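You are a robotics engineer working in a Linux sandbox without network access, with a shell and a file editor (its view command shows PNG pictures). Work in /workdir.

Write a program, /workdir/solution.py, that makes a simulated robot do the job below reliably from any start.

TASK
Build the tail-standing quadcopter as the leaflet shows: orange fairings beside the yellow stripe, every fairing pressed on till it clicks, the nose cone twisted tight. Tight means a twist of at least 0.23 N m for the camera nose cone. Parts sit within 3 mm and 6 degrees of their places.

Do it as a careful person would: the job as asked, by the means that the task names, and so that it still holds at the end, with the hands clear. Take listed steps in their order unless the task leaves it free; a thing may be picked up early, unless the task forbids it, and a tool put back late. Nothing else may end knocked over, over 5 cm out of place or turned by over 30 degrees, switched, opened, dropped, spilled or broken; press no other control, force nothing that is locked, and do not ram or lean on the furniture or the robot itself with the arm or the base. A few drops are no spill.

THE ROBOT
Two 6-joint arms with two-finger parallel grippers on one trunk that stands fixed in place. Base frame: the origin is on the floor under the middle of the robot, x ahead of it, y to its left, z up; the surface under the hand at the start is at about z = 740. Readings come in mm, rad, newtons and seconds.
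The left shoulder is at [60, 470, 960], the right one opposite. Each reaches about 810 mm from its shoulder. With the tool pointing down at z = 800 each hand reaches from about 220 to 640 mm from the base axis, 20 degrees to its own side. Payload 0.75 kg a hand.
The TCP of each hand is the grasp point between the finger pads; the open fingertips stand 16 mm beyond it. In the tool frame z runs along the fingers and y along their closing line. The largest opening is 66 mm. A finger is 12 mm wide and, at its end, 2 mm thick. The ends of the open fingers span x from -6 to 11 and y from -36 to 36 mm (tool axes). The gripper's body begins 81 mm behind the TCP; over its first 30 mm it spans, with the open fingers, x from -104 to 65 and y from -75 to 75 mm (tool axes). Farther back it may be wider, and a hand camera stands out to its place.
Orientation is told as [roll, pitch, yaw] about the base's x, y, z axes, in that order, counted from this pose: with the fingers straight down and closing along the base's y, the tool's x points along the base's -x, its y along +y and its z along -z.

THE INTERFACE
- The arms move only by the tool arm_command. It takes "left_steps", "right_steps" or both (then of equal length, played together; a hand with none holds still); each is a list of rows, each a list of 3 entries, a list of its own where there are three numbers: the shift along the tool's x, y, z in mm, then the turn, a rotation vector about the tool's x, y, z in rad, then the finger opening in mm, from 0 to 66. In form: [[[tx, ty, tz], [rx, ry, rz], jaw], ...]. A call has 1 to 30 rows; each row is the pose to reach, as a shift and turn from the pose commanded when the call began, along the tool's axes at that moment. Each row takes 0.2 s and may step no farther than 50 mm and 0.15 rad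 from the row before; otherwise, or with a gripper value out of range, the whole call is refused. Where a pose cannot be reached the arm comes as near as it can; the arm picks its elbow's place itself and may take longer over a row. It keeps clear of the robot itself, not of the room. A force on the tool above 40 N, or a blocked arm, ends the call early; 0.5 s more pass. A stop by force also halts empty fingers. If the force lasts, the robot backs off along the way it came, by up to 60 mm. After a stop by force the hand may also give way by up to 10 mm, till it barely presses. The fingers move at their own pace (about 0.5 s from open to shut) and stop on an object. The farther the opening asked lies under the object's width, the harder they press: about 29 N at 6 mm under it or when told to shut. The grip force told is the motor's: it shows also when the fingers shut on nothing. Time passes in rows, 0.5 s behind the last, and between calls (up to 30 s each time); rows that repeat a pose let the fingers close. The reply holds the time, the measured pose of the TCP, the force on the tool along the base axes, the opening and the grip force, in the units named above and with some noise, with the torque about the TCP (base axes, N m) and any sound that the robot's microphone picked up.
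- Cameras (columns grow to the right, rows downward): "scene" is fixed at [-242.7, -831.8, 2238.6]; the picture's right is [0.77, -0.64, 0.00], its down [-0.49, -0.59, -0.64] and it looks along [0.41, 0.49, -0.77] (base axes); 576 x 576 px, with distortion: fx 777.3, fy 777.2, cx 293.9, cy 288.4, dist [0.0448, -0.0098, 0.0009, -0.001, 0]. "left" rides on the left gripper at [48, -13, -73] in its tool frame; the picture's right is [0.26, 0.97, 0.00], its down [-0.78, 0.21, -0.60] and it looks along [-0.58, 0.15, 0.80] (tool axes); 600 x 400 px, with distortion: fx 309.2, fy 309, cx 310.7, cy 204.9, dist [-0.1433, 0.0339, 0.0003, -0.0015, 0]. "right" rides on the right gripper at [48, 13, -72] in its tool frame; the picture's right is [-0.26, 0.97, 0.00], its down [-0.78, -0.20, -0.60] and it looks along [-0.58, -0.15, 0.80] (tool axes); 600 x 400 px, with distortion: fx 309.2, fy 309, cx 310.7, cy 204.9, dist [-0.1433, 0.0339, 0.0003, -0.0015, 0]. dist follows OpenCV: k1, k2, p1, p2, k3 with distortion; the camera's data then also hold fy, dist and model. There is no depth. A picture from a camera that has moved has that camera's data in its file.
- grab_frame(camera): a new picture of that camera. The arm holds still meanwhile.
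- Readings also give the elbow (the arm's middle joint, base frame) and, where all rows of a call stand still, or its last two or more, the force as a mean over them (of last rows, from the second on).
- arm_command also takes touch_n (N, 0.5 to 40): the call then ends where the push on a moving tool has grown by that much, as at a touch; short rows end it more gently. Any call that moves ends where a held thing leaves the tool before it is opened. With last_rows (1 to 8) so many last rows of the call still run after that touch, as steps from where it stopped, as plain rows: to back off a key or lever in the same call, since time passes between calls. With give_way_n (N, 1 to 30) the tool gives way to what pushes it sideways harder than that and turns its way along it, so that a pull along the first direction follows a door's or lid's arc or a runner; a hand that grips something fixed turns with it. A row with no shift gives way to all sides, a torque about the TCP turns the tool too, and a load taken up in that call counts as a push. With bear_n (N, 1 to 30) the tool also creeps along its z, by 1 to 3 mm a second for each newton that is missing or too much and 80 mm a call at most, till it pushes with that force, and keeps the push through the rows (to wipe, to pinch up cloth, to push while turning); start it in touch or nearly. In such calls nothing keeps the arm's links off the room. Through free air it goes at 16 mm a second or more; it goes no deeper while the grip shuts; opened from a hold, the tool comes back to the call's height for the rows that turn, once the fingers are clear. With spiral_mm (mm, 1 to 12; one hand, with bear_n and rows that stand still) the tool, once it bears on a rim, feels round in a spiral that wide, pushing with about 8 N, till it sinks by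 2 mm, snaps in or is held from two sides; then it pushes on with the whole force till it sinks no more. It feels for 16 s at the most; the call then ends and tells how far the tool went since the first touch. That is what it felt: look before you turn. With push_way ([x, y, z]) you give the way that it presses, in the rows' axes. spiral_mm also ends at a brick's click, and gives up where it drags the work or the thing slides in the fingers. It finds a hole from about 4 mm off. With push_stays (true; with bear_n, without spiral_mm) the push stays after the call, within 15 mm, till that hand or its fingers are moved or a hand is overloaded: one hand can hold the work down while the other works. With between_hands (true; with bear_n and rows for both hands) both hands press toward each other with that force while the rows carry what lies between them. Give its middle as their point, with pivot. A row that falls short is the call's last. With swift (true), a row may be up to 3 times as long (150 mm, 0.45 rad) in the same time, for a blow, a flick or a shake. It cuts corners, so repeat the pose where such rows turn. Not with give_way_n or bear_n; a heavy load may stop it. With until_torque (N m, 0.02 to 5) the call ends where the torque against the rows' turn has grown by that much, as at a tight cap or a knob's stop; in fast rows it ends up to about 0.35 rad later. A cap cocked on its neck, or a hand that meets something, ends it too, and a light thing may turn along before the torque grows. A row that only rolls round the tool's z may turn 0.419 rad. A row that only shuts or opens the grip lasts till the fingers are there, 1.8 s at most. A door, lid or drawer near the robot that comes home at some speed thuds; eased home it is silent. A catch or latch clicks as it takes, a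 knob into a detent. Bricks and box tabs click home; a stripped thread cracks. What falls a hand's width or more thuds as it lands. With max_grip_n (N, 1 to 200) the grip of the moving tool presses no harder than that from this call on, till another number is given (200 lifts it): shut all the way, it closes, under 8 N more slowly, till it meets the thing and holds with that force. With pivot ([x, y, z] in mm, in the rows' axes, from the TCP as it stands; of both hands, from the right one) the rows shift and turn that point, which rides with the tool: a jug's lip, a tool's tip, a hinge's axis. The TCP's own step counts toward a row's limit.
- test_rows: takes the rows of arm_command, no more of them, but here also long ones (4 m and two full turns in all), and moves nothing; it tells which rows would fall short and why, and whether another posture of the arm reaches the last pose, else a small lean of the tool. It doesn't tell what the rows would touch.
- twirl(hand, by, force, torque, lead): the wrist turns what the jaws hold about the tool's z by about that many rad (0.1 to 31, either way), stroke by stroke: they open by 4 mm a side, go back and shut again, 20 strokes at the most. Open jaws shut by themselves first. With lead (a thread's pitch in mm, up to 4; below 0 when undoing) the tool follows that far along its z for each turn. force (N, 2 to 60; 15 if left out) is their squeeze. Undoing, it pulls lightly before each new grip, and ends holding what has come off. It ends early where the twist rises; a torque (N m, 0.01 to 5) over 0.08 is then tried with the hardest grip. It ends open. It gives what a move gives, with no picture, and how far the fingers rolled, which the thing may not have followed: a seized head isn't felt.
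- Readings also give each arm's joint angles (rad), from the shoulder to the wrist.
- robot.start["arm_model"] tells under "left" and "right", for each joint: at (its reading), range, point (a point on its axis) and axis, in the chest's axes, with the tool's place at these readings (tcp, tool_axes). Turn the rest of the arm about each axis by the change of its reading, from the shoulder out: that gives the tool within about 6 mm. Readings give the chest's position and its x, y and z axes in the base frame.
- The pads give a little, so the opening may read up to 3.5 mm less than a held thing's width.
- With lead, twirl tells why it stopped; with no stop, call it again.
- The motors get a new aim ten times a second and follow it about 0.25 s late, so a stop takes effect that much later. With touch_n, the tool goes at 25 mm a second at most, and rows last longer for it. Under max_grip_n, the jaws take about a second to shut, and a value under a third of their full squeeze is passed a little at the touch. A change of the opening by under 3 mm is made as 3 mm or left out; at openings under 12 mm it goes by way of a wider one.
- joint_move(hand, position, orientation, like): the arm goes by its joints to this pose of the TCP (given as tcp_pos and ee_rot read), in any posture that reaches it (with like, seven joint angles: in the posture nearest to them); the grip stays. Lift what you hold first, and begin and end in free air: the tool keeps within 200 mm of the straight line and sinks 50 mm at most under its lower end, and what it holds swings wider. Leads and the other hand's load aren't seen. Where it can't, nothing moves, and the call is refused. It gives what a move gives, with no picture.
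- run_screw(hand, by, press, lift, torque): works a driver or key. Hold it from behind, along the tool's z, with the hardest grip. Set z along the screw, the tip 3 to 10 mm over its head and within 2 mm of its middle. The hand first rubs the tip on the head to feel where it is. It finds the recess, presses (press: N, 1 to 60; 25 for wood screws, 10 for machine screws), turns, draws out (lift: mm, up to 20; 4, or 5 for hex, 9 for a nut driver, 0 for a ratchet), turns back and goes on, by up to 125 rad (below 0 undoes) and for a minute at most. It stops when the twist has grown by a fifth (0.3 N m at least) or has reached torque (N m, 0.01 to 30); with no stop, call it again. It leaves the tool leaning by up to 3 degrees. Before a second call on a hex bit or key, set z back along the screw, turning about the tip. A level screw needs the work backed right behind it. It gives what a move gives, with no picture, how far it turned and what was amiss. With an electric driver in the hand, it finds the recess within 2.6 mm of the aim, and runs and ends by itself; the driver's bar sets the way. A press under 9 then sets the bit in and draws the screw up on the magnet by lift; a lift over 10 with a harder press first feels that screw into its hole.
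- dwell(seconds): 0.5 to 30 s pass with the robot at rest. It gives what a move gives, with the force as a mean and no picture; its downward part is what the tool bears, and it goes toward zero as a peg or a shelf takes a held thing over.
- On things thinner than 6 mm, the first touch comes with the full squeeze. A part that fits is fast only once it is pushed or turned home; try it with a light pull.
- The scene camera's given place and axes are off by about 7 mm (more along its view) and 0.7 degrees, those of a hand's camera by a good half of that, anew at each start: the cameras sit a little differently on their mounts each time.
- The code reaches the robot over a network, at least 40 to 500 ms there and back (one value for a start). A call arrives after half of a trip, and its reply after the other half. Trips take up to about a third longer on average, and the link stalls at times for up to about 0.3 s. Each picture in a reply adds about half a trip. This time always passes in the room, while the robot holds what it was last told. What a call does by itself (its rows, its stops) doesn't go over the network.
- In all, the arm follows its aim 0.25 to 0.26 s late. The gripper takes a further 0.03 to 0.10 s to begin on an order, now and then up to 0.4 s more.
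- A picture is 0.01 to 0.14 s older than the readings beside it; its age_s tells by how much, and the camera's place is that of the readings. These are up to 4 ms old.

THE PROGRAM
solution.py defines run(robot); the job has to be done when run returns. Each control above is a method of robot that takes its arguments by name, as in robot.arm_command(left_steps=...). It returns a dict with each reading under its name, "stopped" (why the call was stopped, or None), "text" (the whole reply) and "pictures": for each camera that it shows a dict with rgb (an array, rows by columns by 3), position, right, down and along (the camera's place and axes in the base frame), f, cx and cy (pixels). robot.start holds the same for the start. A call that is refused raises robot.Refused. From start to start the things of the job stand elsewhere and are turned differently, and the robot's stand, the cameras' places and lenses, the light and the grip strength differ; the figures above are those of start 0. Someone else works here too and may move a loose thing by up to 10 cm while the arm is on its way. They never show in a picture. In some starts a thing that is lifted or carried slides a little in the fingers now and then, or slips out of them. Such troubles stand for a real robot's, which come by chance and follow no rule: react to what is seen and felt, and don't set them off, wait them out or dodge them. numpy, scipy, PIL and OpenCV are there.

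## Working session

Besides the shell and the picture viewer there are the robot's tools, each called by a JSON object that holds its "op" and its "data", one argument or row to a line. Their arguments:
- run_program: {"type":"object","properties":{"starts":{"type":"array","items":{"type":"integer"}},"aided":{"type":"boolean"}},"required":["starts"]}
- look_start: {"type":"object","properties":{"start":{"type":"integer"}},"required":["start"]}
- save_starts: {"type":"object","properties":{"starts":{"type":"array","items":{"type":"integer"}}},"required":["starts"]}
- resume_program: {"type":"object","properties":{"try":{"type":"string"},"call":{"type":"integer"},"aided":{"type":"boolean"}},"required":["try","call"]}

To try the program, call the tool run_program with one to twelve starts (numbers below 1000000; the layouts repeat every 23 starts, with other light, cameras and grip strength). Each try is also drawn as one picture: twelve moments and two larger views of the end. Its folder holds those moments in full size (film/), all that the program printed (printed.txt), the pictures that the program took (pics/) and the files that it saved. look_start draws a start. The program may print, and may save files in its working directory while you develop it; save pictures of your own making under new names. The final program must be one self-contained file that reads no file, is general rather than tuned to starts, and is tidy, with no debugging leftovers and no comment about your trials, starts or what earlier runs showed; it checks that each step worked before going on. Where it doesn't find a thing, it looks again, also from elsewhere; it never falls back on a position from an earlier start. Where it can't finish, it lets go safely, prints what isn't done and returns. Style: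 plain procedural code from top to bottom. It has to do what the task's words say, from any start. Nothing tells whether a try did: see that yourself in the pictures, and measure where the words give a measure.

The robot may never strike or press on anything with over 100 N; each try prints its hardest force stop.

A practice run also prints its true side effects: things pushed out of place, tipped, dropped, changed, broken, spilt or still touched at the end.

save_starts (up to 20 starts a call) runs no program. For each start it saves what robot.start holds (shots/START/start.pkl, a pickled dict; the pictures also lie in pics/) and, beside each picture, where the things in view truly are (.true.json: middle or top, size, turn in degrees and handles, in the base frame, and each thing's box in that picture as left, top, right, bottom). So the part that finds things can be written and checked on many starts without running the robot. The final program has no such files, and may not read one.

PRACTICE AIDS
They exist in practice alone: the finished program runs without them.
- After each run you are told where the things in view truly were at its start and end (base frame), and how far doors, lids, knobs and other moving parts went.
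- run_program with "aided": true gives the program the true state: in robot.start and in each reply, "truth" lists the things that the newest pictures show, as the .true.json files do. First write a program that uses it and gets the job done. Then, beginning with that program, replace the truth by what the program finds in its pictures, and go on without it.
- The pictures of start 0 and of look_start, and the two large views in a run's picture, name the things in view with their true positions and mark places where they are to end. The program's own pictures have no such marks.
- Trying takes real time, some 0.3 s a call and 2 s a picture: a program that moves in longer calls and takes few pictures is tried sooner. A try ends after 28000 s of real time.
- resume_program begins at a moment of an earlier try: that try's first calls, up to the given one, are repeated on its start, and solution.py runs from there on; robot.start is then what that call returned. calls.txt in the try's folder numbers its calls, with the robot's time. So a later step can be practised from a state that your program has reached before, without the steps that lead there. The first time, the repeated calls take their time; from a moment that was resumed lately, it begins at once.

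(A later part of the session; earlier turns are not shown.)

```bash
cd /workdir && cat src/task.py
```

```text
# ---------------------------------------------------------------- taking and fitting one part

def holding(hand):
    held = arms[hand]['held']
    return bool(held) and 0.6 * held['grasp']['width'] < arms[hand]['width'] < held['grasp']['width'] + 4


def slid_poses(view, shape, grip, others):
    """The few best fitting poses, in the tool's frame, that a part may have slid to between the fingers."""
    shifts = np.array([(x, 0, z) for x in range(-18, 19) for z in range(-18, 19)])
    trials = []
    for tilt in np.arange(-0.9, 0.91, 0.05):
        T = pose(TIP, Ry(tilt)) @ pose(-TIP) @ grip
        _, points, _, normals = visible_edges(view, shape, T, [(shape, T)] + others)
        if len(points) > 20:
            every = len(points) // 120 + 1
            score = edge_score(view, pixels_of(view, apply(T, points[::every]) + shifts[:, None]), normals[::every], 2.0)
            trials.append((score.max(), pose(shifts[score.argmax()]) @ T))
    return [T for _, T in sorted(trials, key=lambda trial: -trial[0])[:8]]


def regard_held(hand):
    """Measure how the held part sits in the fingers. Gives the picture."""
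    view, thing, tool = look(hand), arms[hand]['held'], tool_pose(hand)
    shape, grip = KINDS[thing['kind']]['shape'], thing['grip']
    local = dict(view, T=inv(tool) @ view['T'])
    others = [(body, inv(tool) @ T) for body, T in bodies_but(thing)]
    lever = np.eye(6)
    lever[:3, 3:] = np.cross(TIP - grip[:3, 3], np.eye(3)).T
    spread = lever @ np.diag([1.5, 0.6, 1.5, 0.015, 0.05, 0.015]) ** 2 @ lever.T
    best = match([local], shape, grip, spread, others, (9, 7, 5, 4, 3, 2, 1.5))
    if best['share'] < 0.85 * thing['clear']:
        slid = [match([local], shape, start, spread, others, (6, 4, 3, 2, 1.5)) for start in slid_poses(local, shape, grip, others)]
        best = max([best] + [fit for fit in slid if fit['count'] > 1.2 * best['count'] + 10], key=lambda fit: fit['count'] * fit['share'])
    note('held', thing['kind'], gap(inv(grip) @ best['T'], pose()), best['share'], best['count'])
    if best['share'] > 0.3:
        thing.update(grip=best['T'], T=tool @ best['T'], clear=best['share'])
    return view


def withdraw(hand):
    start = tool_pose(hand)
    for _ in range(2):
        if glide(hand, backed(start, LOOK_BACK), 15.0):
            break


def let_go(hand, opening):
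    """Open the fingers and draw them back."""
    arms[hand]['held'] = None
    set_jaw(hand, opening)
    withdraw(hand)


def give_up_lost(hand):
    """The part has left the fingers: get clear and look for it."""
    thing, spot = arms[hand]['held'], tool_pose(hand)[:3, 3]
    note('LOST', thing['kind'], spot)
    let_go(hand, thing['grasp']['openings'][1])
    forget(thing)
    observe(look(hand))
    seek(thing['kind'], spot)


def sighted(hand, thing):
    """Take a picture of the thing that the hand is about to grip. Tells whether it was measured in it."""
    view = look(hand)
    if thing['seat'] is None or thing['seat'][0] == 'stand':
        observe(view)
    if not any(thing is known for known in world['things']):
        return False
    if thing['seat'] and remeasure(view, thing) is False and not thing['done']:
        forget(thing)
        return False
    if thing['seat'] is None and thing.get('view') is view:
        reconsider(view, thing)
    if thing['kind'] == 'cone' and not thing['done'] and not is_lying(thing['T']):
        face_cone(view, thing)
    return thing.get('view') is view


def grasp_pose(thing, grasp):
    return (levelled(thing['T']) if thing['seat'] else thing['T']) @ grasp['T']


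def approach(hand, thing, grasp, opening):
    """Bring the open fingers around a part, looking at it twice on the way. Tells whether they got there."""
    planned = thing['T']
    q = joints_for(hand, backed(grasp_pose(thing, grasp), LOOK_BACK), 603.0)
    arms[hand]['jaw'] = 66.0
    if q is None or not (take_turn(hand) and travel(hand, q)):
        return False
    for distance in (40, 0):
        if not sighted(hand, thing):
            note('not sighted', thing['kind'])
            break
        goal, moved = grasp_pose(thing, grasp), gap(thing['T'], planned)
        cost = station_cost(hand, goal, 8, opening, grasp['width'], surroundings(thing), slack=1.5)
        if np.linalg.norm(moved[:3]) > 25 or np.linalg.norm(moved[3:]) > 0.35 or cost == np.inf:
            note('replan', thing['kind'], moved, cost)
            break
        arms[hand]['jaw'] = opening
        if not glide(hand, backed(goal, distance) if distance else raised(goal, 5)):
            break
        if not distance and hover(hand, goal, TIP, 1.1, 4, 5.0):
            return True
    withdraw(hand)
    return False


def squeezed(grip, kind, point):
    """A part's pose in the tool's frame after the shutting fingers have centred it and squared its flat faces."""
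    if kind in ('wing', 'battery'):
        face = grip[:3, np.abs(grip[1, :2]).argmax()]
        grip = pose(TIP, turn(np.cross(face * np.sign(face[1]), [0, 1, 0]))) @ pose(-TIP) @ grip
    return pose((0, -apply(grip, point)[1], 0)) @ grip


def pick(move):
    """Grip a part and lift it clear. Tells whether it is held."""
    hand, thing, grasp = move['hand'], move['thing'], move['grasp']
    rim = SEATS[thing['seat'][0]][0] if thing['seat'] else 0
    if not approach(hand, thing, grasp, move['opening']):
        return False
    grip = squeezed(inv(tool_pose(hand)) @ thing['T'], thing['kind'], grasp['point'])
    set_jaw(hand, 0)
    note('gripped', thing['kind'], hand, arms[hand]['width'], world['reply'][hand + '_grasp_force'])
    if abs(arms[hand]['width'] - grasp['width']) > 4:
        let_go(hand, move['opening'])
        observe(look(hand))
        return False
    thing.update(grasp=grasp, grip=grip, seat=('hand', hand), clear=0.7, done=False)
    arms[hand]['held'] = thing
    glide(hand, raised(tool_pose(hand), rim + 16), 5.0)
    return holding(hand)


def tool_for(hand, seat, spin, height):
    """The tool pose that puts the held part at a height above its place in a seat, turned about its own axis by spin."""
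    return raised(seat_pose(seat) @ pose(R=Rz(spin)), height) @ inv(arms[hand]['held']['grip'])


def foot_of(hand):
    thing = arms[hand]['held']
    return apply(tool_pose(hand) @ thing['grip'], FEET[thing['kind']])


def foot_offset(hand, seat):
    """From the place of the held part's foot in the seat to where it is."""
    return foot_of(hand) - apply(seat_pose(seat), FEET[arms[hand]['held']['kind']])


def regard_seat(hand, seat):
    """Measure the held part and, in the same picture, what it is to go into."""
    view = regard_held(hand)
    if seat[0] in ('slot', 'bay', 'nose'):
        remeasure_fuselage(view)
    elif seat[0] in ('ring', 'cap'):
        remeasure(view, thing_at('slot' if seat[0] == 'ring' else 'ring', seat[1]))
    else:
        observe(view)


def station_for(hand, seat, solids):
    """Cost, turn and opening for placing the held part as it now sits in the fingers."""
    thing, (rim, _, free) = arms[hand]['held'], SEATS[seat[0]]
    grasp = dict(thing['grasp'], T=inv(thing['grip']))
    return best_station(hand, thing['kind'], raised(seat_pose(seat), free), grasp, rim - free + 6, solids, 0.3, 0.7)


def placeable(hand, seat, spin, opening):
    thing, (rim, _, free) = arms[hand]['held'], SEATS[seat[0]]
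    solids = surroundings(thing)
    if seat[0] == 'table' and gaps(balls_in(KINDS[thing['kind']]['shape'], seat_pose(seat)), solids).min() < 10:
        return False
    return station_cost(hand, tool_for(hand, seat, spin, free), rim - free + 3, opening, arms[hand]['width'], solids, slack=2.0) < np.inf


def seat_exists(seat):
    return seat[0] != 'stand' or bool(things_of('stand'))


def come_over(hand, seat):
    """Carry the held part to where the camera sees it over a seat. Gives the turn and the opening for placing it, or None."""
    for _ in range(3):
        cost, spin, opening = station_for(hand, seat, surroundings(arms[hand]['held']))
        if cost == np.inf:
            note('no station')
            return None
        q = joints_for(hand, within_reach(hand, backed(tool_for(hand, seat, spin, SEATS[seat[0]][0] + 12), 45)), 603.0)
        if q is None or not travel(hand, q) or not holding(hand):
            return None
        regard_seat(hand, seat)
        if not seat_exists(seat):
            return None
        if placeable(hand, seat, spin, opening):
            return spin, opening
        note('not placeable')
    return None


def descend(hand, seat, height, step):
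    """Lower the held part step by step to a height above its place. Gives how far it lags if it is held up, else 0."""
    expected = foot_offset(hand, seat)[2]
    while foot_offset(hand, seat)[2] > height + 0.7:
        depth = min(step, foot_offset(hand, seat)[2] - height + 1)
        expected -= depth
        if not ease(hand, (0, 0, -depth)):
            break
        if foot_offset(hand, seat)[2] - expected > 4.5:
            return foot_offset(hand, seat)[2] - expected
    return 0.0


def enter(hand, seat, spin, opening):
    """Bring the held part's foot into the mouth of a seat, trying around if it lands on the rim. Tells whether it is in."""
    thing = arms[hand]['held']
    rim, inside, _ = SEATS[seat[0]]
    spot = 0
    for _ in range(10):
        aside = 0.5 * np.sqrt(spot) * np.array([np.cos(2.4 * spot), np.sin(2.4 * spot), 0])
        goal = pose(aside) @ tool_for(hand, seat, spin, rim + 2)
        if glide(hand, raised(goal, 9)) and hover(hand, goal, apply(thing['grip'], FEET[thing['kind']]), 0.5, 8):
            descend(hand, seat, inside - 1, 8.0)
        if not holding(hand):
            return False
        regard_seat(hand, seat)
        if not seat_exists(seat):
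            return False
        miss = foot_offset(hand, seat)
        note('probe', seat, spot, miss @ seat_pose(seat)[:3, :3], world['reply'][hand + '_wrist_force'])
        if miss[2] < inside and np.hypot(*miss[:2]) < (5 if seat[0] in ('ring', 'stand') else 3):
            return True
        spot += np.hypot(*(miss - aside)[:2]) < 0.9
        glide(hand, raised(tool_pose(hand), rim + 4 - miss[2]), 4.0)
        if not placeable(hand, seat, spin, opening):
            note('not placeable')
            break
    return False


def centre_ring(hand, k):
    """A wing has play in its slot, and a motor passes between the jig's posts only with the ring brought to their middle."""
    across = world['jig'][:3, :3] @ Rz(world['stripe'] + DIAGONALS[k])[:, 1]
    for _ in range(4):
        off = (foot_of(hand) - world['jig'][:3, 3]) @ across
        note('ring off', off)
        if abs(off) < 1.1 or not ease(hand, -np.clip(off, -3, 3) * across):
            break


def lead_down(hand, seat, opening):
    """Lead the part on down as far as the fingers have room. Tells whether it may be let go."""
    solids, start, free = surroundings(arms[hand]['held']), tool_pose(hand), SEATS[seat[0]][2]
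    height, depth = foot_offset(hand, seat)[2], 0
    while depth < height + 1:
        q = joints_for(hand, raised(start, -depth - 2), 604.0)
        if q is None or crowding(hand, q, opening, solids) > 2.2:
            break
        depth += 2
    for _ in range(3):
        if seat[0] == 'ring':
            centre_ring(hand, seat[1])
        lag = descend(hand, seat, min(height - depth, free), 9.0 if seat[0] == 'ring' else 14.0)
        if foot_offset(hand, seat)[2] < free + 2.5:
            return True
        note('held up', foot_offset(hand, seat), lag)
        if not (lag and holding(hand) and ease(hand, (0, 0, lag))):
            break
    return False


def has_snapped():
    return 'snap' in world['heard'] or 'click' in world['heard']


def press(hand):
    """Push the held fairing down, ever harder, till it is heard to snap on. Tells whether it did."""
    base, point = arms[hand]['aim'].copy(), arms[hand]['held']['grip'][:3, 3]
    for force in (12, 18, 23, 28, 32):
        if has_snapped() or not bear(hand, force, point, base):
            break
        note('press', force, world['heard'][:30], world['reply'][hand + '_wrist_force'])
    if not arms[hand]['adrift']:
        bear(hand, 0, point, base)
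    return has_snapped()


def set_down(hand, seat, spin, opening):
    """Stand or lay the held part on the table and look how it came to rest."""
    thing = arms[hand]['held']
    if not (glide(hand, tool_for(hand, seat, spin, 15)) and glide(hand, tool_for(hand, seat, spin, 4), 3.0)
            and ease(hand, (0, 0, -foot_offset(hand, seat)[2] - 2))):
        return False
    thing.update(T=tool_pose(hand) @ thing['grip'] @ pose(R=Rz(-spin)), seat=None)
    thing['T'] = flattened(thing)
    let_go(hand, opening)
    observe(look(hand))
    return True


def fit_in(hand, seat, spin, opening):
    """Put the held part into a seat, let go and check that it is home."""
    thing = arms[hand]['held']
    world['heard'] = ''
    if not (enter(hand, seat, spin, opening) and lead_down(hand, seat, opening) and (seat[0] != 'cap' or press(hand))):
        if holding(hand) and seat_exists(seat):
            glide(hand, raised(tool_pose(hand), SEATS[seat[0]][0] + 10 - foot_offset(hand, seat)[2]), 4.0)
        return False
    note('release', seat, foot_offset(hand, seat))
    thing.update(T=raised(seat_pose(seat) @ pose(R=Rz(spin)), 3 * (seat[0] == 'nose')), seat=seat)
    let_go(hand, opening)
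    view = inspect(hand, thing, look(hand))
    if view and thing['kind'] == 'cone':
        face_cone(view, thing)
    thing['done'] = seat[0] == 'cap' or is_home(thing)
    if view is None and seat[0] != 'cap':
        forget(thing)
    note('fitted', seat, view is not None, thing['done'], gap(thing['T'], seat_pose(seat)))
    return True


def place(hand, seat):
    """Carry the held part to a seat and leave it there. Tells whether it was let go."""
    station = come_over(hand, seat)
    return station is not None and (set_down if seat[0] == 'table' else fit_in)(hand, seat, *station)


def set_aside(hand):
    """Put the held part in the nearest free place: upright or, failing that, as it hangs in the fingers."""
    thing, tool = arms[hand]['held'], tool_pose(hand)
    solids, best = surroundings(thing), (np.inf, None)
    for rest in (None, resting(KINDS[thing['kind']]['shape'], (tool @ thing['grip'])[2, :3])):
        for stop, cost in stopovers(thing['kind'], rest, solids):
            cost += np.linalg.norm((seat_pose(stop) - tool)[:3, 3]) / 300
            if cost < best[0]:
                best = min(best, (cost + station_for(hand, stop, solids)[0], stop), key=lambda entry: entry[0])
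        if best[1]:
            note('set aside', best[1], best[0])
            place(hand, best[1])
            return


def carry_out(move):
    """Make one move. Whatever goes wrong, the hand ends empty and the list of things is up to date."""
    hand, thing = move['hand'], move['thing']
    note('MOVE', thing['kind'], hand, move['seat'], move['cost'], np.degrees(np.arccos(-move['grasp']['T'][2, 2])), thing['T'][:3, 3])
    if not (pick(move) and place(hand, move['seat'])):
        thing['misses'].append(move['hold'])
    for _ in range(3):
        if holding(hand):
            set_aside(hand)
    if arms[hand]['held']:
        give_up_lost(hand)


# ---------------------------------------------------------------- twisting the nose cone

TIGHT_TWIST, SURE_TWIST, THREAD_DROP, CONE_WIDTH = 0.45, 0.72, 2.0, 54.5


def plan_stroke(cone):
    """The hand, first grasp and length of the best clockwise stroke that the cone can be given."""
    solids, step, best = surroundings(cone), np.pi / 36, (-np.inf, None)
    for hand, lean in itertools.product(HANDS, (33, 40, 46, 52)):
        start = bearing(cone['T'][:3, 3] - arms[hand]['shoulder']) - bearing(cone['T'][:3, 0]) + 14 * step
        grasps = pinch((0, 0, 19), start - np.arange(29) * step, [lean], CONE_WIDTH, (66, 66))
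        costs = [station_cost(hand, grasp_pose(cone, grasp), 10, 66, CONE_WIDTH, solids) for grasp in grasps]
        for first, count in itertools.product(range(17), range(4, 13)):
            worth = 0.5 * count - max(costs[first:first + count + 1])
            if worth > best[0]:
                best = worth, (hand, grasps[first], count * step)
    return best[1]


def stroke(hand, cone, length):
    """Shut the fingers on the cone and turn it clockwise till it resists. Gives the greatest twist that was felt."""
    set_jaw(hand, 0)
    start, axis, twist = tool_pose(hand), cone['T'][:3, 3], 0.0
    angles = np.arange(0.04, length, 0.04)
    path = [joints_for(hand, pose(axis - [0, 0, THREAD_DROP * angle], Rz(-angle)) @ pose(-axis) @ start, 604.5) for angle in angles]
    aims = aims_for(hand, list(itertools.takewhile(lambda q: q is not None, path)), arms[hand]['q'])
    while aims and twist < SURE_TWIST and abs(arms[hand]['width'] - CONE_WIDTH) < 4:
        count = 1 if twist > TIGHT_TWIST else 2
        if not play(hand, aims[:count], hold=2):
            break
        aims, twist = aims[count:], max(twist, world['reply'][hand + '_moment'][2])
        note('twist', np.degrees(gap(tool_pose(hand), start)[5]), world['reply'][hand + '_moment'][2], world['heard'][:30])
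    cone['T'] = turned(cone['T'], gap(tool_pose(hand), start)[5])
    let_go(hand, 66)
    return twist


def tighten(cone):
    """Twist the cone stroke by stroke till it stops against a twist well over the one that is asked. Tells whether it did."""
    for _ in range(8):
        plan = plan_stroke(cone)
        if plan is None:
            return False
        hand, grasp, length = plan
        if approach(hand, cone, grasp, 66):
            before = cone['T']
            twist = stroke(hand, cone, length)
            if inspect(hand, cone, look(hand)) is None:
                return False
            note('stroke', hand, twist, np.degrees(bearing((inv(world['fuselage']) @ cone['T'])[:3, 0])), cone['T'][2, 3] - world['jig'][2, 3])
            if twist > SURE_TWIST or (twist > TIGHT_TWIST and abs(gap(cone['T'], before)[5]) < 0.1):
                return True
    return False


# ---------------------------------------------------------------- the job

MOST_MISSES = 8


def make_room():
    """Before anything is built, set the parts in the open that the quadcopter would shut in."""
    for _ in range(8):
        thing = shut_in_part()
        move = thing and plan_clearing(thing)
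        if not move:
            return
        carry_out(move)


def open_steps():
    return [(kind, seat) for kind, seat in steps() if not (thing_at(*seat) and thing_at(*seat)['done'])]


def plan_step(kind, seat):
    """The next move toward filling a seat, or None. Parts that have fallen over are stood up first."""
    for thing in loose_parts():
        move = is_lying(thing['T']) and len(thing['misses']) < MOST_MISSES and plan_clearing(thing)
        if move:
            return move
    earlier = [seat for _, seat in steps()[:steps().index((kind, seat))]]
    spare = [thing for thing in things_of(kind) if thing['seat'] not in earlier and not is_lying(thing['T'])]
    spare = [thing for thing in spare if thing['seat'] == seat] or spare
    spare = [thing for thing in spare if len(thing['misses']) < MOST_MISSES]
    return spare and (plan_move(spare, seat) or plan_clearing(spare[0]))


def advance(kind, seat):
    """Make one move toward filling a seat. Tells whether there is hope for it."""
    move = plan_step(kind, seat)
    if move:
        carry_out(move)
        return True
    lacking = missing(kind)
    seek(kind, world['jig'][:3, 3])
    return missing(kind) < lacking


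def build():
    """Do the leaflet's steps in their order. Gives a list of what isn't done."""
    make_room()
    for _ in range(70):
        if not (open_steps() and advance(*open_steps()[0])):
            break
        stage()
    if open_steps():
        return ['%s in %s %d' % (kind, *seat) for kind, seat in open_steps()]
    return [] if tighten(thing_at('nose', 0)) else ['twisting the nose cone tight']
```

```bash
cd /workdir && cat src/plan.py src/parts.py
```

```text
# ---------------------------------------------------------------- where parts go, and how a hand gets them there

TIP = np.array([3.3, 0, 13])
LOOK_BACK = 95.0
LEANS, WING_LEANS = (12, 24, 33, 40, 46, 51, 56, 62, 68), (0, 10, 20, 30, 38, 45, 51, 56, 61, 66)
RIGHTING_LEANS, SHIFTING_LEANS = (44, 50, 56, 62), (75, 90, 105, 120, 135)


def pinch(point, headings, leans, width, openings, cost=0.0, lying=False):
    """Grasps with the fingertips at a point of a part; T is the tool's pose in the part's frame.

    width is what the jaws then read, and openings are the roomy and the tight one to come with."""
    angles = itertools.product(headings, np.radians(leans), (0, np.pi) if lying else (0,))
    return [dict(T=pose(point - R @ TIP, R), point=np.array(point, float), width=width, openings=openings, cost=cost, lying=lying)
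            for R in itertools.starmap(leaning, angles)]


CONE_HEADINGS = np.arange(24) * np.pi / 12
FAIRING_GRASPS = (pinch((0, 0, 14), [0], LEANS, 33.6, (48, 41)) + pinch((0, 0, 23), [0], LEANS, 33.6, (48, 41), 1)
                  + pinch((0, 0, 15), [0], RIGHTING_LEANS + SHIFTING_LEANS, 33.6, (52, 44), lying=True))
GRASPS = dict(
    wing=(pinch((24, 0, 26), [0, np.pi], WING_LEANS, 11.4, (32, 21)) + pinch((20, 0, 37), [0, np.pi], WING_LEANS, 11.4, (32, 21), 0.4)
          + pinch((26.9, 3, 24), [-QUARTER_TURN], RIGHTING_LEANS + (75, 90), 52.5, (66, 62), lying=True)
          + pinch((26.9, -3, 24), [QUARTER_TURN], RIGHTING_LEANS + (75, 90), 52.5, (66, 62), lying=True)),
    motor=(pinch((0, 0, 13), [0], LEANS, 12.3, (27, 20)) + pinch((0, 0, 13), [0], RIGHTING_LEANS + (68,), 12.3, (36, 24), lying=True)
           + pinch((0, 0, -11), [0], SHIFTING_LEANS, 20.5, (42, 32), lying=True)),
    orange=FAIRING_GRASPS,
    white=FAIRING_GRASPS,
    battery=(pinch((0, 0, 58), [0], LEANS, 26.8, (46, 39)) + pinch((0, 0, 66), [0], LEANS, 26.8, (46, 39), 1)
             + pinch((0, 0, 58), [-0.3, 0.3], LEANS, 26.8, (46, 39), 3) + pinch((0, 0, 66), [-0.3, 0.3], LEANS, 26.8, (46, 39), 4)
             + pinch((0, 0, 45), [0], RIGHTING_LEANS + SHIFTING_LEANS, 26.8, (46, 39), lying=True)),
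    cone=(pinch((0, 0, 22), CONE_HEADINGS, LEANS, 54.5, (66, 62)) + pinch((0, 0, 33), CONE_HEADINGS, LEANS, 54.5, (66, 62), 1)
          + pinch((0, 0, 43), CONE_HEADINGS, LEANS, 54.5, (66, 62), 3)
          + pinch((0, 0, 26), [np.pi], RIGHTING_LEANS + SHIFTING_LEANS, 54.5, (66, 62), lying=True)))
# The point of each part that leads into its seat.
FEET = dict(dict.fromkeys(GRASPS, (0, 0, 0)), wing=(2.1, 0, 0), motor=(0, 0, MOTOR_FOOT))
# For each sort of seat, in mm above a part's place there: where its foot meets the rim, how far down it must
# come to be surely in, and how far down it must be led before it may be let go.
SEATS = dict(slot=(71, 58, 50), ring=(22.4, 18, 1), stand=(22.4, 18, 1), cap=(FLANGE_TOP, 2.8, 0), bay=(56, 52, 25), nose=(6, 4.4, 3),
             table=(0, 0, 0))


def table_seat(T):
    return 'table', tuple(T.flat)


def seat_pose(seat):
    """Where a part ends in a seat."""
    sort, k = seat
    if sort == 'table':
        return np.reshape(k, (4, 4))
    if sort == 'stand':
        return things_of('stand')[0]['T'] @ pose((STAND_SEATS[k], 0, STAND_HEIGHT))
    if sort == 'ring':
        return levelled(thing_at('slot', k)['T'] @ pose((RING_PLACE, 0, RING_HEIGHT)))
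    if sort == 'cap':
        return levelled(thing_at('ring', k)['T'])
    if sort == 'slot':
        return world['fuselage'] @ pose(R=Rz(DIAGONALS[k])) @ pose((RAIL_PLACE, 0, SLOT_FLOOR))
    if sort == 'bay':
        return world['fuselage'] @ pose((0, 0, BAY_FLOOR), Rz(DIAGONALS[0]))
    return world['fuselage'] @ pose((0, 0, SHOULDER_RING), Rz(QUARTER_TURN))


def steps():
    """The leaflet's steps as (kind, seat); within each step the seats far from the robot come first."""
    far_first = sorted(range(4), key=lambda k: -(Rz(world['stripe'] + DIAGONALS[k])[:2, 0] @ [1, 0.1]))
    return ([('wing', ('slot', k)) for k in far_first] + [('motor', ('ring', k)) for k in far_first]
            + [('orange' if np.cos(DIAGONALS[k]) < 0 else 'white', ('cap', k)) for k in far_first]
            + [('battery', ('bay', 0)), ('cone', ('nose', 0))])


def vacant_seats(kind):
    """The seats for a kind of part that exist by now and are empty."""
    seats = [('stand', k) for k in range(4) if kind == 'motor' and things_of('stand')]
    bearers = dict(ring='slot', cap='ring')
    if world['ready']:
        seats += [(sort, k) for part, (sort, k) in steps() if part == kind and (sort not in bearers or thing_at(bearers[sort], k))]
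    return [seat for seat in seats if not thing_at(*seat)]


def holds_for(kind, lying, leans=None):
    """Holds (hand, number of the grasp) for a standing or a lying part, if wanted only those that lean within a range of degrees."""
    low, high = leans or (0, 180)
    return [(hand, number) for hand in HANDS for number, grasp in enumerate(GRASPS[kind])
            if grasp['lying'] == lying and low - 1 < np.degrees(np.arccos(-grasp['T'][2, 2])) < high + 1]


def backed(T, distance):
    """A tool pose drawn back along the fingers; a hand that leans far over its camera is righted a little on the way."""
    lean = np.arccos(np.clip(-T[2, 2], -1, 1)) * (T[2, 0] < 0)
    return T @ pose((0, 0, -distance), Ry(0.45 * max(lean - 0.45, 0) * distance / LOOK_BACK))


def strain(q):
    """How awkward a posture is: nearly stretched, with a straight wrist, or much twisted."""
    beyond = np.maximum([0.75 - q[2], 0.55 - q[4], q[4] - 1.9, abs(q[3]) - 1.1, abs(q[5]) - 1.5], 0)
    return ((beyond / [0.22, 0.22, 0.2, 1.0, 1.0]) ** 2).sum()


def crowding(hand, q, opening, solids, slack=0.0):
    """How tight the room around the hand is; endless where it might touch."""
    balls = balls_of(hand, q, opening)
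    room = (np.minimum(gaps(balls, solids), balls[:, 2] - balls[:, 3] - world['jig'][2, 3] + 0.2 * MARGINS) + slack) / MARGINS
    fingers = 2 * len(FINGER_BALLS)
    lack = np.maximum([1 - room[:fingers].min(), 1 - room[fingers:].min()], 0)
    return np.inf if lack.max() > 0.75 else 4 * (lack ** 2).sum()


def station_cost(hand, tool, rise, opening, width, solids, limit=np.inf, slack=0.0):
    """The cost of opening and shutting the fingers at a tool pose that the hand reaches along them or from rise mm above."""
    reach = 602.0 + 0.7 * slack
    q = joints_for(hand, tool, reach)
    over = None if q is None else joints_for(hand, raised(tool, rise), reach + 0.5)
    if over is None:
        return np.inf
    cost = max(strain(q), strain(over)) + 0.7 * (1 + tool[2, 2])
    if cost < limit:
        cost += max(crowding(hand, q, jaws, solids, slack) for jaws in (opening, width))
    for distance in (25, 55, LOOK_BACK):
        q = joints_for(hand, backed(tool, distance), reach) if cost < limit else None
        if q is None:
            return np.inf
        cost += 0.3 * crowding(hand, q, opening, solids, slack)
    return cost


def best_station(hand, kind, T, grasp, rise, solids, tight, slack=0.0):
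    """The best way to have a part at T in this grasp: its cost, the turn of the part about its axis, and the jaws' opening."""
    spins = np.arange(0, FULL - 0.01, KINDS[kind]['period'] or np.pi / 24)
    tools = T @ np.array([pose(R=Rz(spin)) for spin in spins]) @ grasp['T']
    spans = np.linalg.norm(tools[:, :3, 3] - HAND_LENGTH * tools[:, :3, 2] - arms[hand]['shoulder'], axis=1)
    best = np.inf, 0.0, 66
    for k in np.argsort(spans):
        if spans[k] < 620 and tools[k, 2, 2] < -0.3 and abs(tools[k, 2, 1]) < 0.3:
            for opening, extra in zip(grasp['openings'], (0, tight)):
                if extra < best[0]:
                    cost = station_cost(hand, tools[k], rise, opening, grasp['width'], solids, best[0] - extra, slack)
                    best = min(best, (cost + extra, spins[k], opening))
    return best


def stations(kind, T, sort, holds, solids, tight=1.0):
    """The best station for each of the holds that will do for a part's pose in a sort of seat."""
    rim, _, free = SEATS[sort]
    found = {}
    for hand, number in holds:
        if np.linalg.norm(T[:3, 3] - arms[hand]['shoulder']) < 850:
            cost, spin, opening = best_station(hand, kind, raised(T, free), GRASPS[kind][number], rim - free + 10, solids, tight)
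            if cost < np.inf:
                found[hand, number] = cost + GRASPS[kind][number]['cost'], spin, opening
    return found


def least_cost(options):
    return min(options.values(), default=(np.inf,))[0]


def surroundings(*left_out, more=()):
    return solids_of(bodies_but(*left_out) + [(TRUNK, pose())] + list(more))


def pickings(thing, solids):
    """The stations for picking a part up; holds that failed on it cost more."""
    sort = thing['seat'][0] if thing['seat'] else 'table'
    found = stations(thing['kind'], thing['T'], sort, holds_for(thing['kind'], is_lying(thing['T'])), solids)
    return {hold: (cost + 0.5 * len(thing['misses']) + thing['misses'].count(hold), *rest) for hold, (cost, *rest) in found.items()}


def stopovers(kind, rest, solids):
    """Free seats in which a part may wait, upright or in another rest, each with a cost for nearness to other things."""
    if kind == 'motor' and rest is None:
        return [(seat, 0.0) for seat in vacant_seats(kind)]
    period = KINDS[kind]['period'] if rest is None else FULL
    found = []
    for x, y in itertools.product(range(295, 600, 55), range(-480, 481, 60)):
        for yaw in np.arange(0, period - 0.01, np.pi / 6) if period else [0.0]:
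            T = pose((x, y, world['jig'][2, 3]), Rz(yaw)) @ (pose() if rest is None else rest)
            room = gaps(balls_in(KINDS[kind]['shape'], T), solids, 70.0).min()
            if room > 22:
                found.append((table_seat(T), ((70 - room) / 45) ** 2))
    return found


def cheapest(options, count):
    """The cheapest few holds of each hand."""
    ranked = sorted(options, key=options.get)
    return [hold for hand in HANDS for hold in [hold for hold in ranked if hold[0] == hand][:count]]


def move_of(cost, thing, hold, station, seat):
    grasp = GRASPS[thing['kind']][hold[1]]
    grasp = dict(grasp, T=pose(R=Rz(station[1])) @ grasp['T'])
    return dict(cost=cost, thing=thing, hold=hold, hand=hold[0], grasp=grasp, opening=station[2], seat=seat)


def cheapest_move(moves):
    return min(filter(None, moves), key=lambda move: move['cost'], default=None)


def plan_stopover(thing, picking, onward, rest=None, future=()):
    """The best move to a stopover from which one of the onward holds, each with its further cost, can take the part."""
    kind, solids, later = thing['kind'], surroundings(thing), surroundings(thing, more=future)
    first, best = cheapest(picking, 4), None
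    for stop, nearness in sorted(stopovers(kind, rest, later) if picking else [], key=lambda entry: entry[1]):
        limit = best['cost'] - 0.1 - least_cost(picking) - nearness if best else np.inf
        holds = [hold for hold in onward if onward[hold] < limit]
        further = min((cost + onward[hold] for hold, (cost, _, _) in stations(kind, seat_pose(stop), stop[0], holds, later).items()), default=np.inf)
        if further < limit:
            putting = stations(kind, seat_pose(stop), stop[0], first, solids)
            best = cheapest_move([best] + [move_of(picking[hold][0] + cost + nearness + further, thing, hold, picking[hold], stop)
                                           for hold, (cost, _, _) in putting.items()])
    return best


def plan_move(things, seat):
    """The next move that brings one of the standing things toward the seat: straight there, or to a stopover first."""
    kind = things[0]['kind']
    placing = stations(kind, seat_pose(seat), seat[0], holds_for(kind, False), surroundings(thing_at(*seat)), 0.3)
    picks = [(thing, pickings(thing, surroundings(thing))) for thing in things]
    best = cheapest_move(move_of(station[0] + placing[hold][0], thing, hold, station, seat)
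                         for thing, picking in picks for hold, station in picking.items() if hold in placing)
    thing, picking = min(picks, key=lambda pick: least_cost(pick[1]))
    if least_cost(picking) + least_cost(placing) + 2.5 < (best['cost'] if best else np.inf):
        detour = plan_stopover(thing, picking, {hold: placing[hold][0] + 2.5 for hold in cheapest(placing, 3)})
        best = cheapest_move([best, detour and detour['seat'] != seat and detour])
    return best


def finished_shapes():
    """The wings and fairings as they will stand on the fuselage."""
    wings = [seat_pose(('slot', k)) for k in range(4)]
    return [(WING, T) for T in wings] + [(FAIRING, T @ pose((RING_PLACE, 0, RING_HEIGHT))) for T in wings]


def loose_parts():
    return [thing for thing in things_of(*GRASPS) if thing['seat'] is None]


def plan_opening(thing, picking):
    """A move that stands a part up in the open or, if it lies awkwardly for that, lays it down better."""
    kind, future = thing['kind'], finished_shapes()
    easy = [hold for hold in holds_for(kind, False, (30, 33)) if GRASPS[kind][hold[1]]['cost'] == 0]
    easy = dict.fromkeys(easy[::len(easy) // 8 + 1], 0.0)
    if not is_lying(thing['T']):
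        return plan_stopover(thing, picking, easy, None, future)
    righting = holds_for(kind, True, (0, 68))
    move = plan_stopover(thing, {hold: picking[hold] for hold in righting if hold in picking}, easy, None, future)
    if move is None or move['cost'] > 7:
        move = cheapest_move([move, plan_stopover(thing, picking, dict.fromkeys(holds_for(kind, True, (56, 56)), 4.0), rest_of(thing), future)])
    return move


def plan_clearing(thing):
    """A move that sets a part in the open or, where no hand gets at it, the neighbour that is most in the way."""
    picking = pickings(thing, surroundings(thing))
    moves = [plan_opening(thing, picking)]
    if moves[0] is None or least_cost(picking) > 4:
        neighbours = [near for near in loose_parts() if near is not thing and np.linalg.norm((near['T'] - thing['T'])[:3, 3]) < 170]
        gains = [(least_cost(pickings(thing, surroundings(thing, near))), np.linalg.norm((near['T'] - thing['T'])[:3, 3]), k)
                 for k, near in enumerate(neighbours)]
        for cost, _, k in sorted(gains):
            if moves[0] is None or cost < least_cost(picking) - 2:
                move = plan_opening(neighbours[k], pickings(neighbours[k], surroundings(neighbours[k])))
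                if move:
                    return move
    return moves[0]


def shut_in_part():
    """A part that can hardly be picked up once the wings stand on the fuselage, the one that is easiest now."""
    costs = []
    for thing in loose_parts():
        if thing['kind'] != 'wing':
            later = least_cost(pickings(thing, surroundings(thing, more=finished_shapes())))
            now = least_cost(pickings(thing, surroundings(thing))) if later > 2.5 else later
            if later == np.inf or later > now + 1.5:
                costs.append((now, thing))
    return min(costs, key=lambda entry: entry[0], default=(0, None))[1]


# ---------------------------------------------------------------- travelling

def moving_balls(hand, q):
    """Spheres for the arm and for what it holds."""
    arm = arms[hand]
    balls = balls_of(hand, q, max(arm['jaw'], arm['width']))
    held = arm['held']
    return np.vstack([balls, balls_in(KINDS[held['kind']]['shape'], tool_at(hand, q) @ held['grip'])]) if held else balls


def ascent(hand, q, floor):
    """Joint vectors that lead up from q till the hand and its load are above the floor."""
    balls, T = moving_balls(hand, q), tool_at(hand, q)
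    height = floor - (balls[:, 2] - balls[:, 3]).min()
    return straight(hand, T, within_reach(hand, raised(T, height), 600.0), 25.0) if height > 3 else []


def travel(hand, goal):
    """Go up, across and down to a joint vector, no higher than is needed to pass over everything."""
    arm, table = arms[hand], world['jig'][2, 3]
    solids = surroundings(arm['held'])
    apart = balls_of(other(hand), arms[other(hand)]['q'], 66)
    best = 0.0, None
    for floor in (100, 165, 220, 290):
        up, down = ascent(hand, arm['q'], table + floor), ascent(hand, goal, table + floor)
        if up is None or down is None:
            continue
        first, last = ([arm['q']] + up)[-1], ([goal] + down)[-1]
        across = np.linspace(first, last, int(np.abs(last - first).max() / 0.04) + 2)
        room = min([30.0] + [5 * gaps(moving_balls(hand, q), solids).min() for q in up + down])
        for k, q in enumerate(across):
            balls = moving_balls(hand, q)
            spare = min(gaps(balls, solids).min(), (balls[:, 2] - balls[:, 3]).min() - table - 70,
                        (cdist(balls[:, :3], apart[:, :3]) - balls[:, 3:] - apart[:, 3]).min())
            room = min(room, spare * (2 if k in (0, len(across) - 1) else 1))
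        if room > best[0]:
            best = room, up + [first, last] + down[::-1] + [goal]
        if room > 20:
            break
    note('travel', floor, best[0])
    return best[1] is not None and drive(hand, best[1], 35.0 if arm['held'] else 45.0)


def rest_posture(hand, eye):
    """A posture beside the table in which the arm hides least of it from the eye."""
    rays = unit(table_grid(50) - eye)

    def shade(q):
        balls = balls_of(hand, q, 66)
        return (np.linalg.norm(np.cross(rays[:, None], balls[:, :3] - eye), axis=2) < balls[:, 3] + 15).any(1).sum() + abs(q[0])

    side = np.sign(arms[hand]['shoulder'][1])
    return min((np.array([side * swing, tilt, 2.15, 0, 1.3, 0]) for swing in (0.3, 0.6, 0.9, 1.2) for tilt in (-0.75, -0.45)), key=shade)


def park(hand):
    return np.abs(arms[hand]['q'] - arms[hand]['rest']).max() < 0.1 or travel(hand, arms[hand]['rest'])


# ---------------------------------------------------------------- the parts, in mm

FUSELAGE_TOP, SHOULDER_RING, SLOT_FLOOR, BAY_FLOOR, RAIL_PLACE = 137.0, 131.0, 66.0, 81.0, 17.88
RING_PLACE, RING_HEIGHT, FLANGE_TOP, MOTOR_FOOT = 72.1, 11.9, 5.37, -22.4
STAND_HEIGHT, STAND_SEATS = 38.0, (-81, -27, 27, 81)
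DIAGONALS = np.pi / 4 + np.arange(4) * np.pi / 2


def fuselage_shape():
    """The origin is on the table under its axis and the stripe faces -x."""
    shape = new_shape()
    add_hull(shape, [(26 * np.cos(a), 26 * np.sin(a), z) for a in np.arange(8) * np.pi / 4 for z in (6, 66)])
    add_lathe(shape, [(27.9, 66.2), (27.9, SHOULDER_RING)])
    add_lathe(shape, [(24.63, SHOULDER_RING), (24.63, FUSELAGE_TOP)])
    neck, head = 2.85, 5.89
    mouth, flank = np.sqrt(24.63 ** 2 - neck ** 2), np.sqrt(27.9 ** 2 - neck ** 2)
    half_slot = [(mouth, neck), (22.43, neck), (22.43, head), (17.6, head)]
    for angle in DIAGONALS:
        T = pose(R=Rz(angle))
        add_lines(shape, [(x, y, FUSELAGE_TOP) for x, y in half_slot] + [(x, -y, FUSELAGE_TOP) for x, y in half_slot[::-1]], T, step=1.2)
        add_lines(shape, [(14.05, -14.05, FUSELAGE_TOP), (14.05, 14.05, FUSELAGE_TOP)], T)
        for side in (-1, 1):
            add_lines(shape, [(flank, neck * side, SHOULDER_RING), (flank, neck * side, SLOT_FLOOR + 1)], T)
        for radius, z in ((24.63, FUSELAGE_TOP), (27.9, SHOULDER_RING)):
            add_arc(shape, radius, z, T, np.arcsin(neck / radius), np.pi / 2 - np.arcsin(neck / radius))
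    add_lines(shape, [(-27.44, y, z) for y, z in ((-6.44, 71.1), (6.44, 71.1), (6.44, 126.6), (-6.44, 126.6))], closed=True)
    return shape


def jig_shape():
    """The fuselage with the plate and the posts around it."""
    shape = fuselage_shape()
    add_arc(shape, 106.95, 6.1, step=4)
    add_hull(shape, [(106 * np.cos(a), 106 * np.sin(a), z) for a in np.arange(20) * np.pi / 10 for z in (0, 6)])
    for angle in DIAGONALS:
        for side in (-1, 1):
            add_box(shape, (84.23, 95.67), sorted((13.04 * side, 18.52 * side)), (6.1, 65.5), pose(R=Rz(angle)), 2.5, foot=False)
        add_arc(shape, 1.48, 8.1, pose(Rz(angle - np.pi / 4) @ [91.85, 0, 0]))
    return shape


def wing_shape():
    """The origin is under the back of the rail and x runs toward the ring."""
    shape = new_shape()
    head, neck, height = 5.58, 2.63, 64.0
    half_rail = [(10.63, neck), (4.26, neck), (4.26, head), (0, head)]
    add_lines(shape, [(x, y, height) for x, y in half_rail] + [(x, -y, height) for x, y in half_rail[::-1]], step=1.2)
    for x, y in itertools.product((0, 4.26), (-head, head)):
        add_lines(shape, [(x, y, 4), (x, y, height)])
    toe = [(x, y, 0) for x in (0.85, 3.4) for y in (-3.35, 3.35)]
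    add_lines(shape, [(0, -head, 4), toe[0], toe[1], (0, head, 4)], step=1.2)
    add_hull(shape, toe + list(itertools.product((0, 4.26), (-head, head), (4, height))))
    add_hull(shape, list(itertools.product((4.26, 10.63), (-neck, neck), (0, height))))
    a = np.arange(128) * np.pi / 64
    up, across = np.cos(a), np.sin(a) * (1 - 0.06 * np.cos(a) + 0.46 * np.cos(a) ** 2)
    root = np.c_[10.63 + 0 * a, 6.41 * across, 32.2 * (1 + up)]
    tip = np.c_[53.82 + 0 * a, 6.0 * across, 17.3 * (1 + up)]
    add_loft(shape, root, tip)
    add_lines(shape, root[::2], closed=True, step=9)
    add_lines(shape, tip[::3], closed=True, step=9)
    T = pose((RING_PLACE, 0, 0))
    add_lathe(shape, [(17.48, 0), (17.48, RING_HEIGHT)], T)
    for radius, z in ((17.48, 0), (17.48, RING_HEIGHT), (11.77, RING_HEIGHT)):
        add_arc(shape, radius, z, T)
    return shape


def bullet_shape(radius, shoulder, height):
    shape = new_shape()
    a = np.linspace(0, np.pi / 2, 14)[:-1]
    add_lathe(shape, [(radius, 0)] + list(zip(radius * np.cos(a) ** 1.1, shoulder + (height - shoulder) * np.sin(a))) + [(0.01, height)])
    add_arc(shape, radius, 0)
    return shape


def cone_shape():
    """The lens looks toward -x."""
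    shape = bullet_shape(27.7, 30.7, 76.1)
    T = pose((-19.9, 0, 62.35), Ry(-1.19))
    add_arc(shape, 7.72, 0, T)
    add_arc(shape, 4.73, 0, T)
    add_lathe(shape, [(7.72, -4), (7.72, 0)], T)
    return shape


def battery_shape():
    shape = new_shape()
    add_box(shape, (-13.65, 13.65), (-13.65, 13.65), (0, 73.6))
    add_lines(shape, [(-13.65, -13.65, 6.2), (13.65, -13.65, 6.2), (13.65, 13.65, 6.2), (-13.65, 13.65, 6.2)], closed=True)
    return shape


def motor_shape():
    """The origin is in the plane on which the flange rests."""
    shape = new_shape()
    add_lathe(shape, [(14.2, 0), (14.2, 4.57), (13.4, FLANGE_TOP)])
    add_lathe(shape, [(6.98, FLANGE_TOP), (6.98, 17.0), (6.18, 17.8)])
    for radius, z in ((14.2, 0), (14.2, 4.57), (6.98, FLANGE_TOP), (6.98, 17.0)):
        add_arc(shape, radius, z)
    add_lathe(shape, [(11.0, MOTOR_FOOT), (11.0, 0)])
    add_lathe(shape, [(2.5, -31), (2.5, MOTOR_FOOT)])
    add_arc(shape, 11.0, MOTOR_FOOT)
    add_arc(shape, 11.0, -14.06)
    return shape


def stand_shape():
    shape = new_shape()
    add_box(shape, (-109.8, 109.8), (-23.9, 23.9), (33, STAND_HEIGHT), step=3)
    for ends in ((-109.6, -102), (102, 109.6)):
        add_box(shape, ends, (-30, 30), (0, 33), step=3)
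    return shape


def leaflet_shape():
    """The origin is under the middle of the sheet's lower edge, and the sheet leans back toward x."""
    shape = new_shape()
    sheet = [(0, -210, 1), (0, 210, 1), (139, 210, 264), (139, -210, 264)]
    add_lines(shape, sheet, closed=True, step=6)
    add_hull(shape, sheet + [(x + 4, y, z - 1) for x, y, z in sheet])
    add_hull(shape, [(x, y, z) for y in (-150, 150) for x, z in ((6, 0), (193, 0), (100, 175))])
    return shape


FUSELAGE, JIG, WING = fuselage_shape(), jig_shape(), wing_shape()
FAIRING, CONE, BATTERY, MOTOR = bullet_shape(17.55, 19.7, 42.0), cone_shape(), battery_shape(), motor_shape()
STAND, LEAFLET = stand_shape(), leaflet_shape()
```

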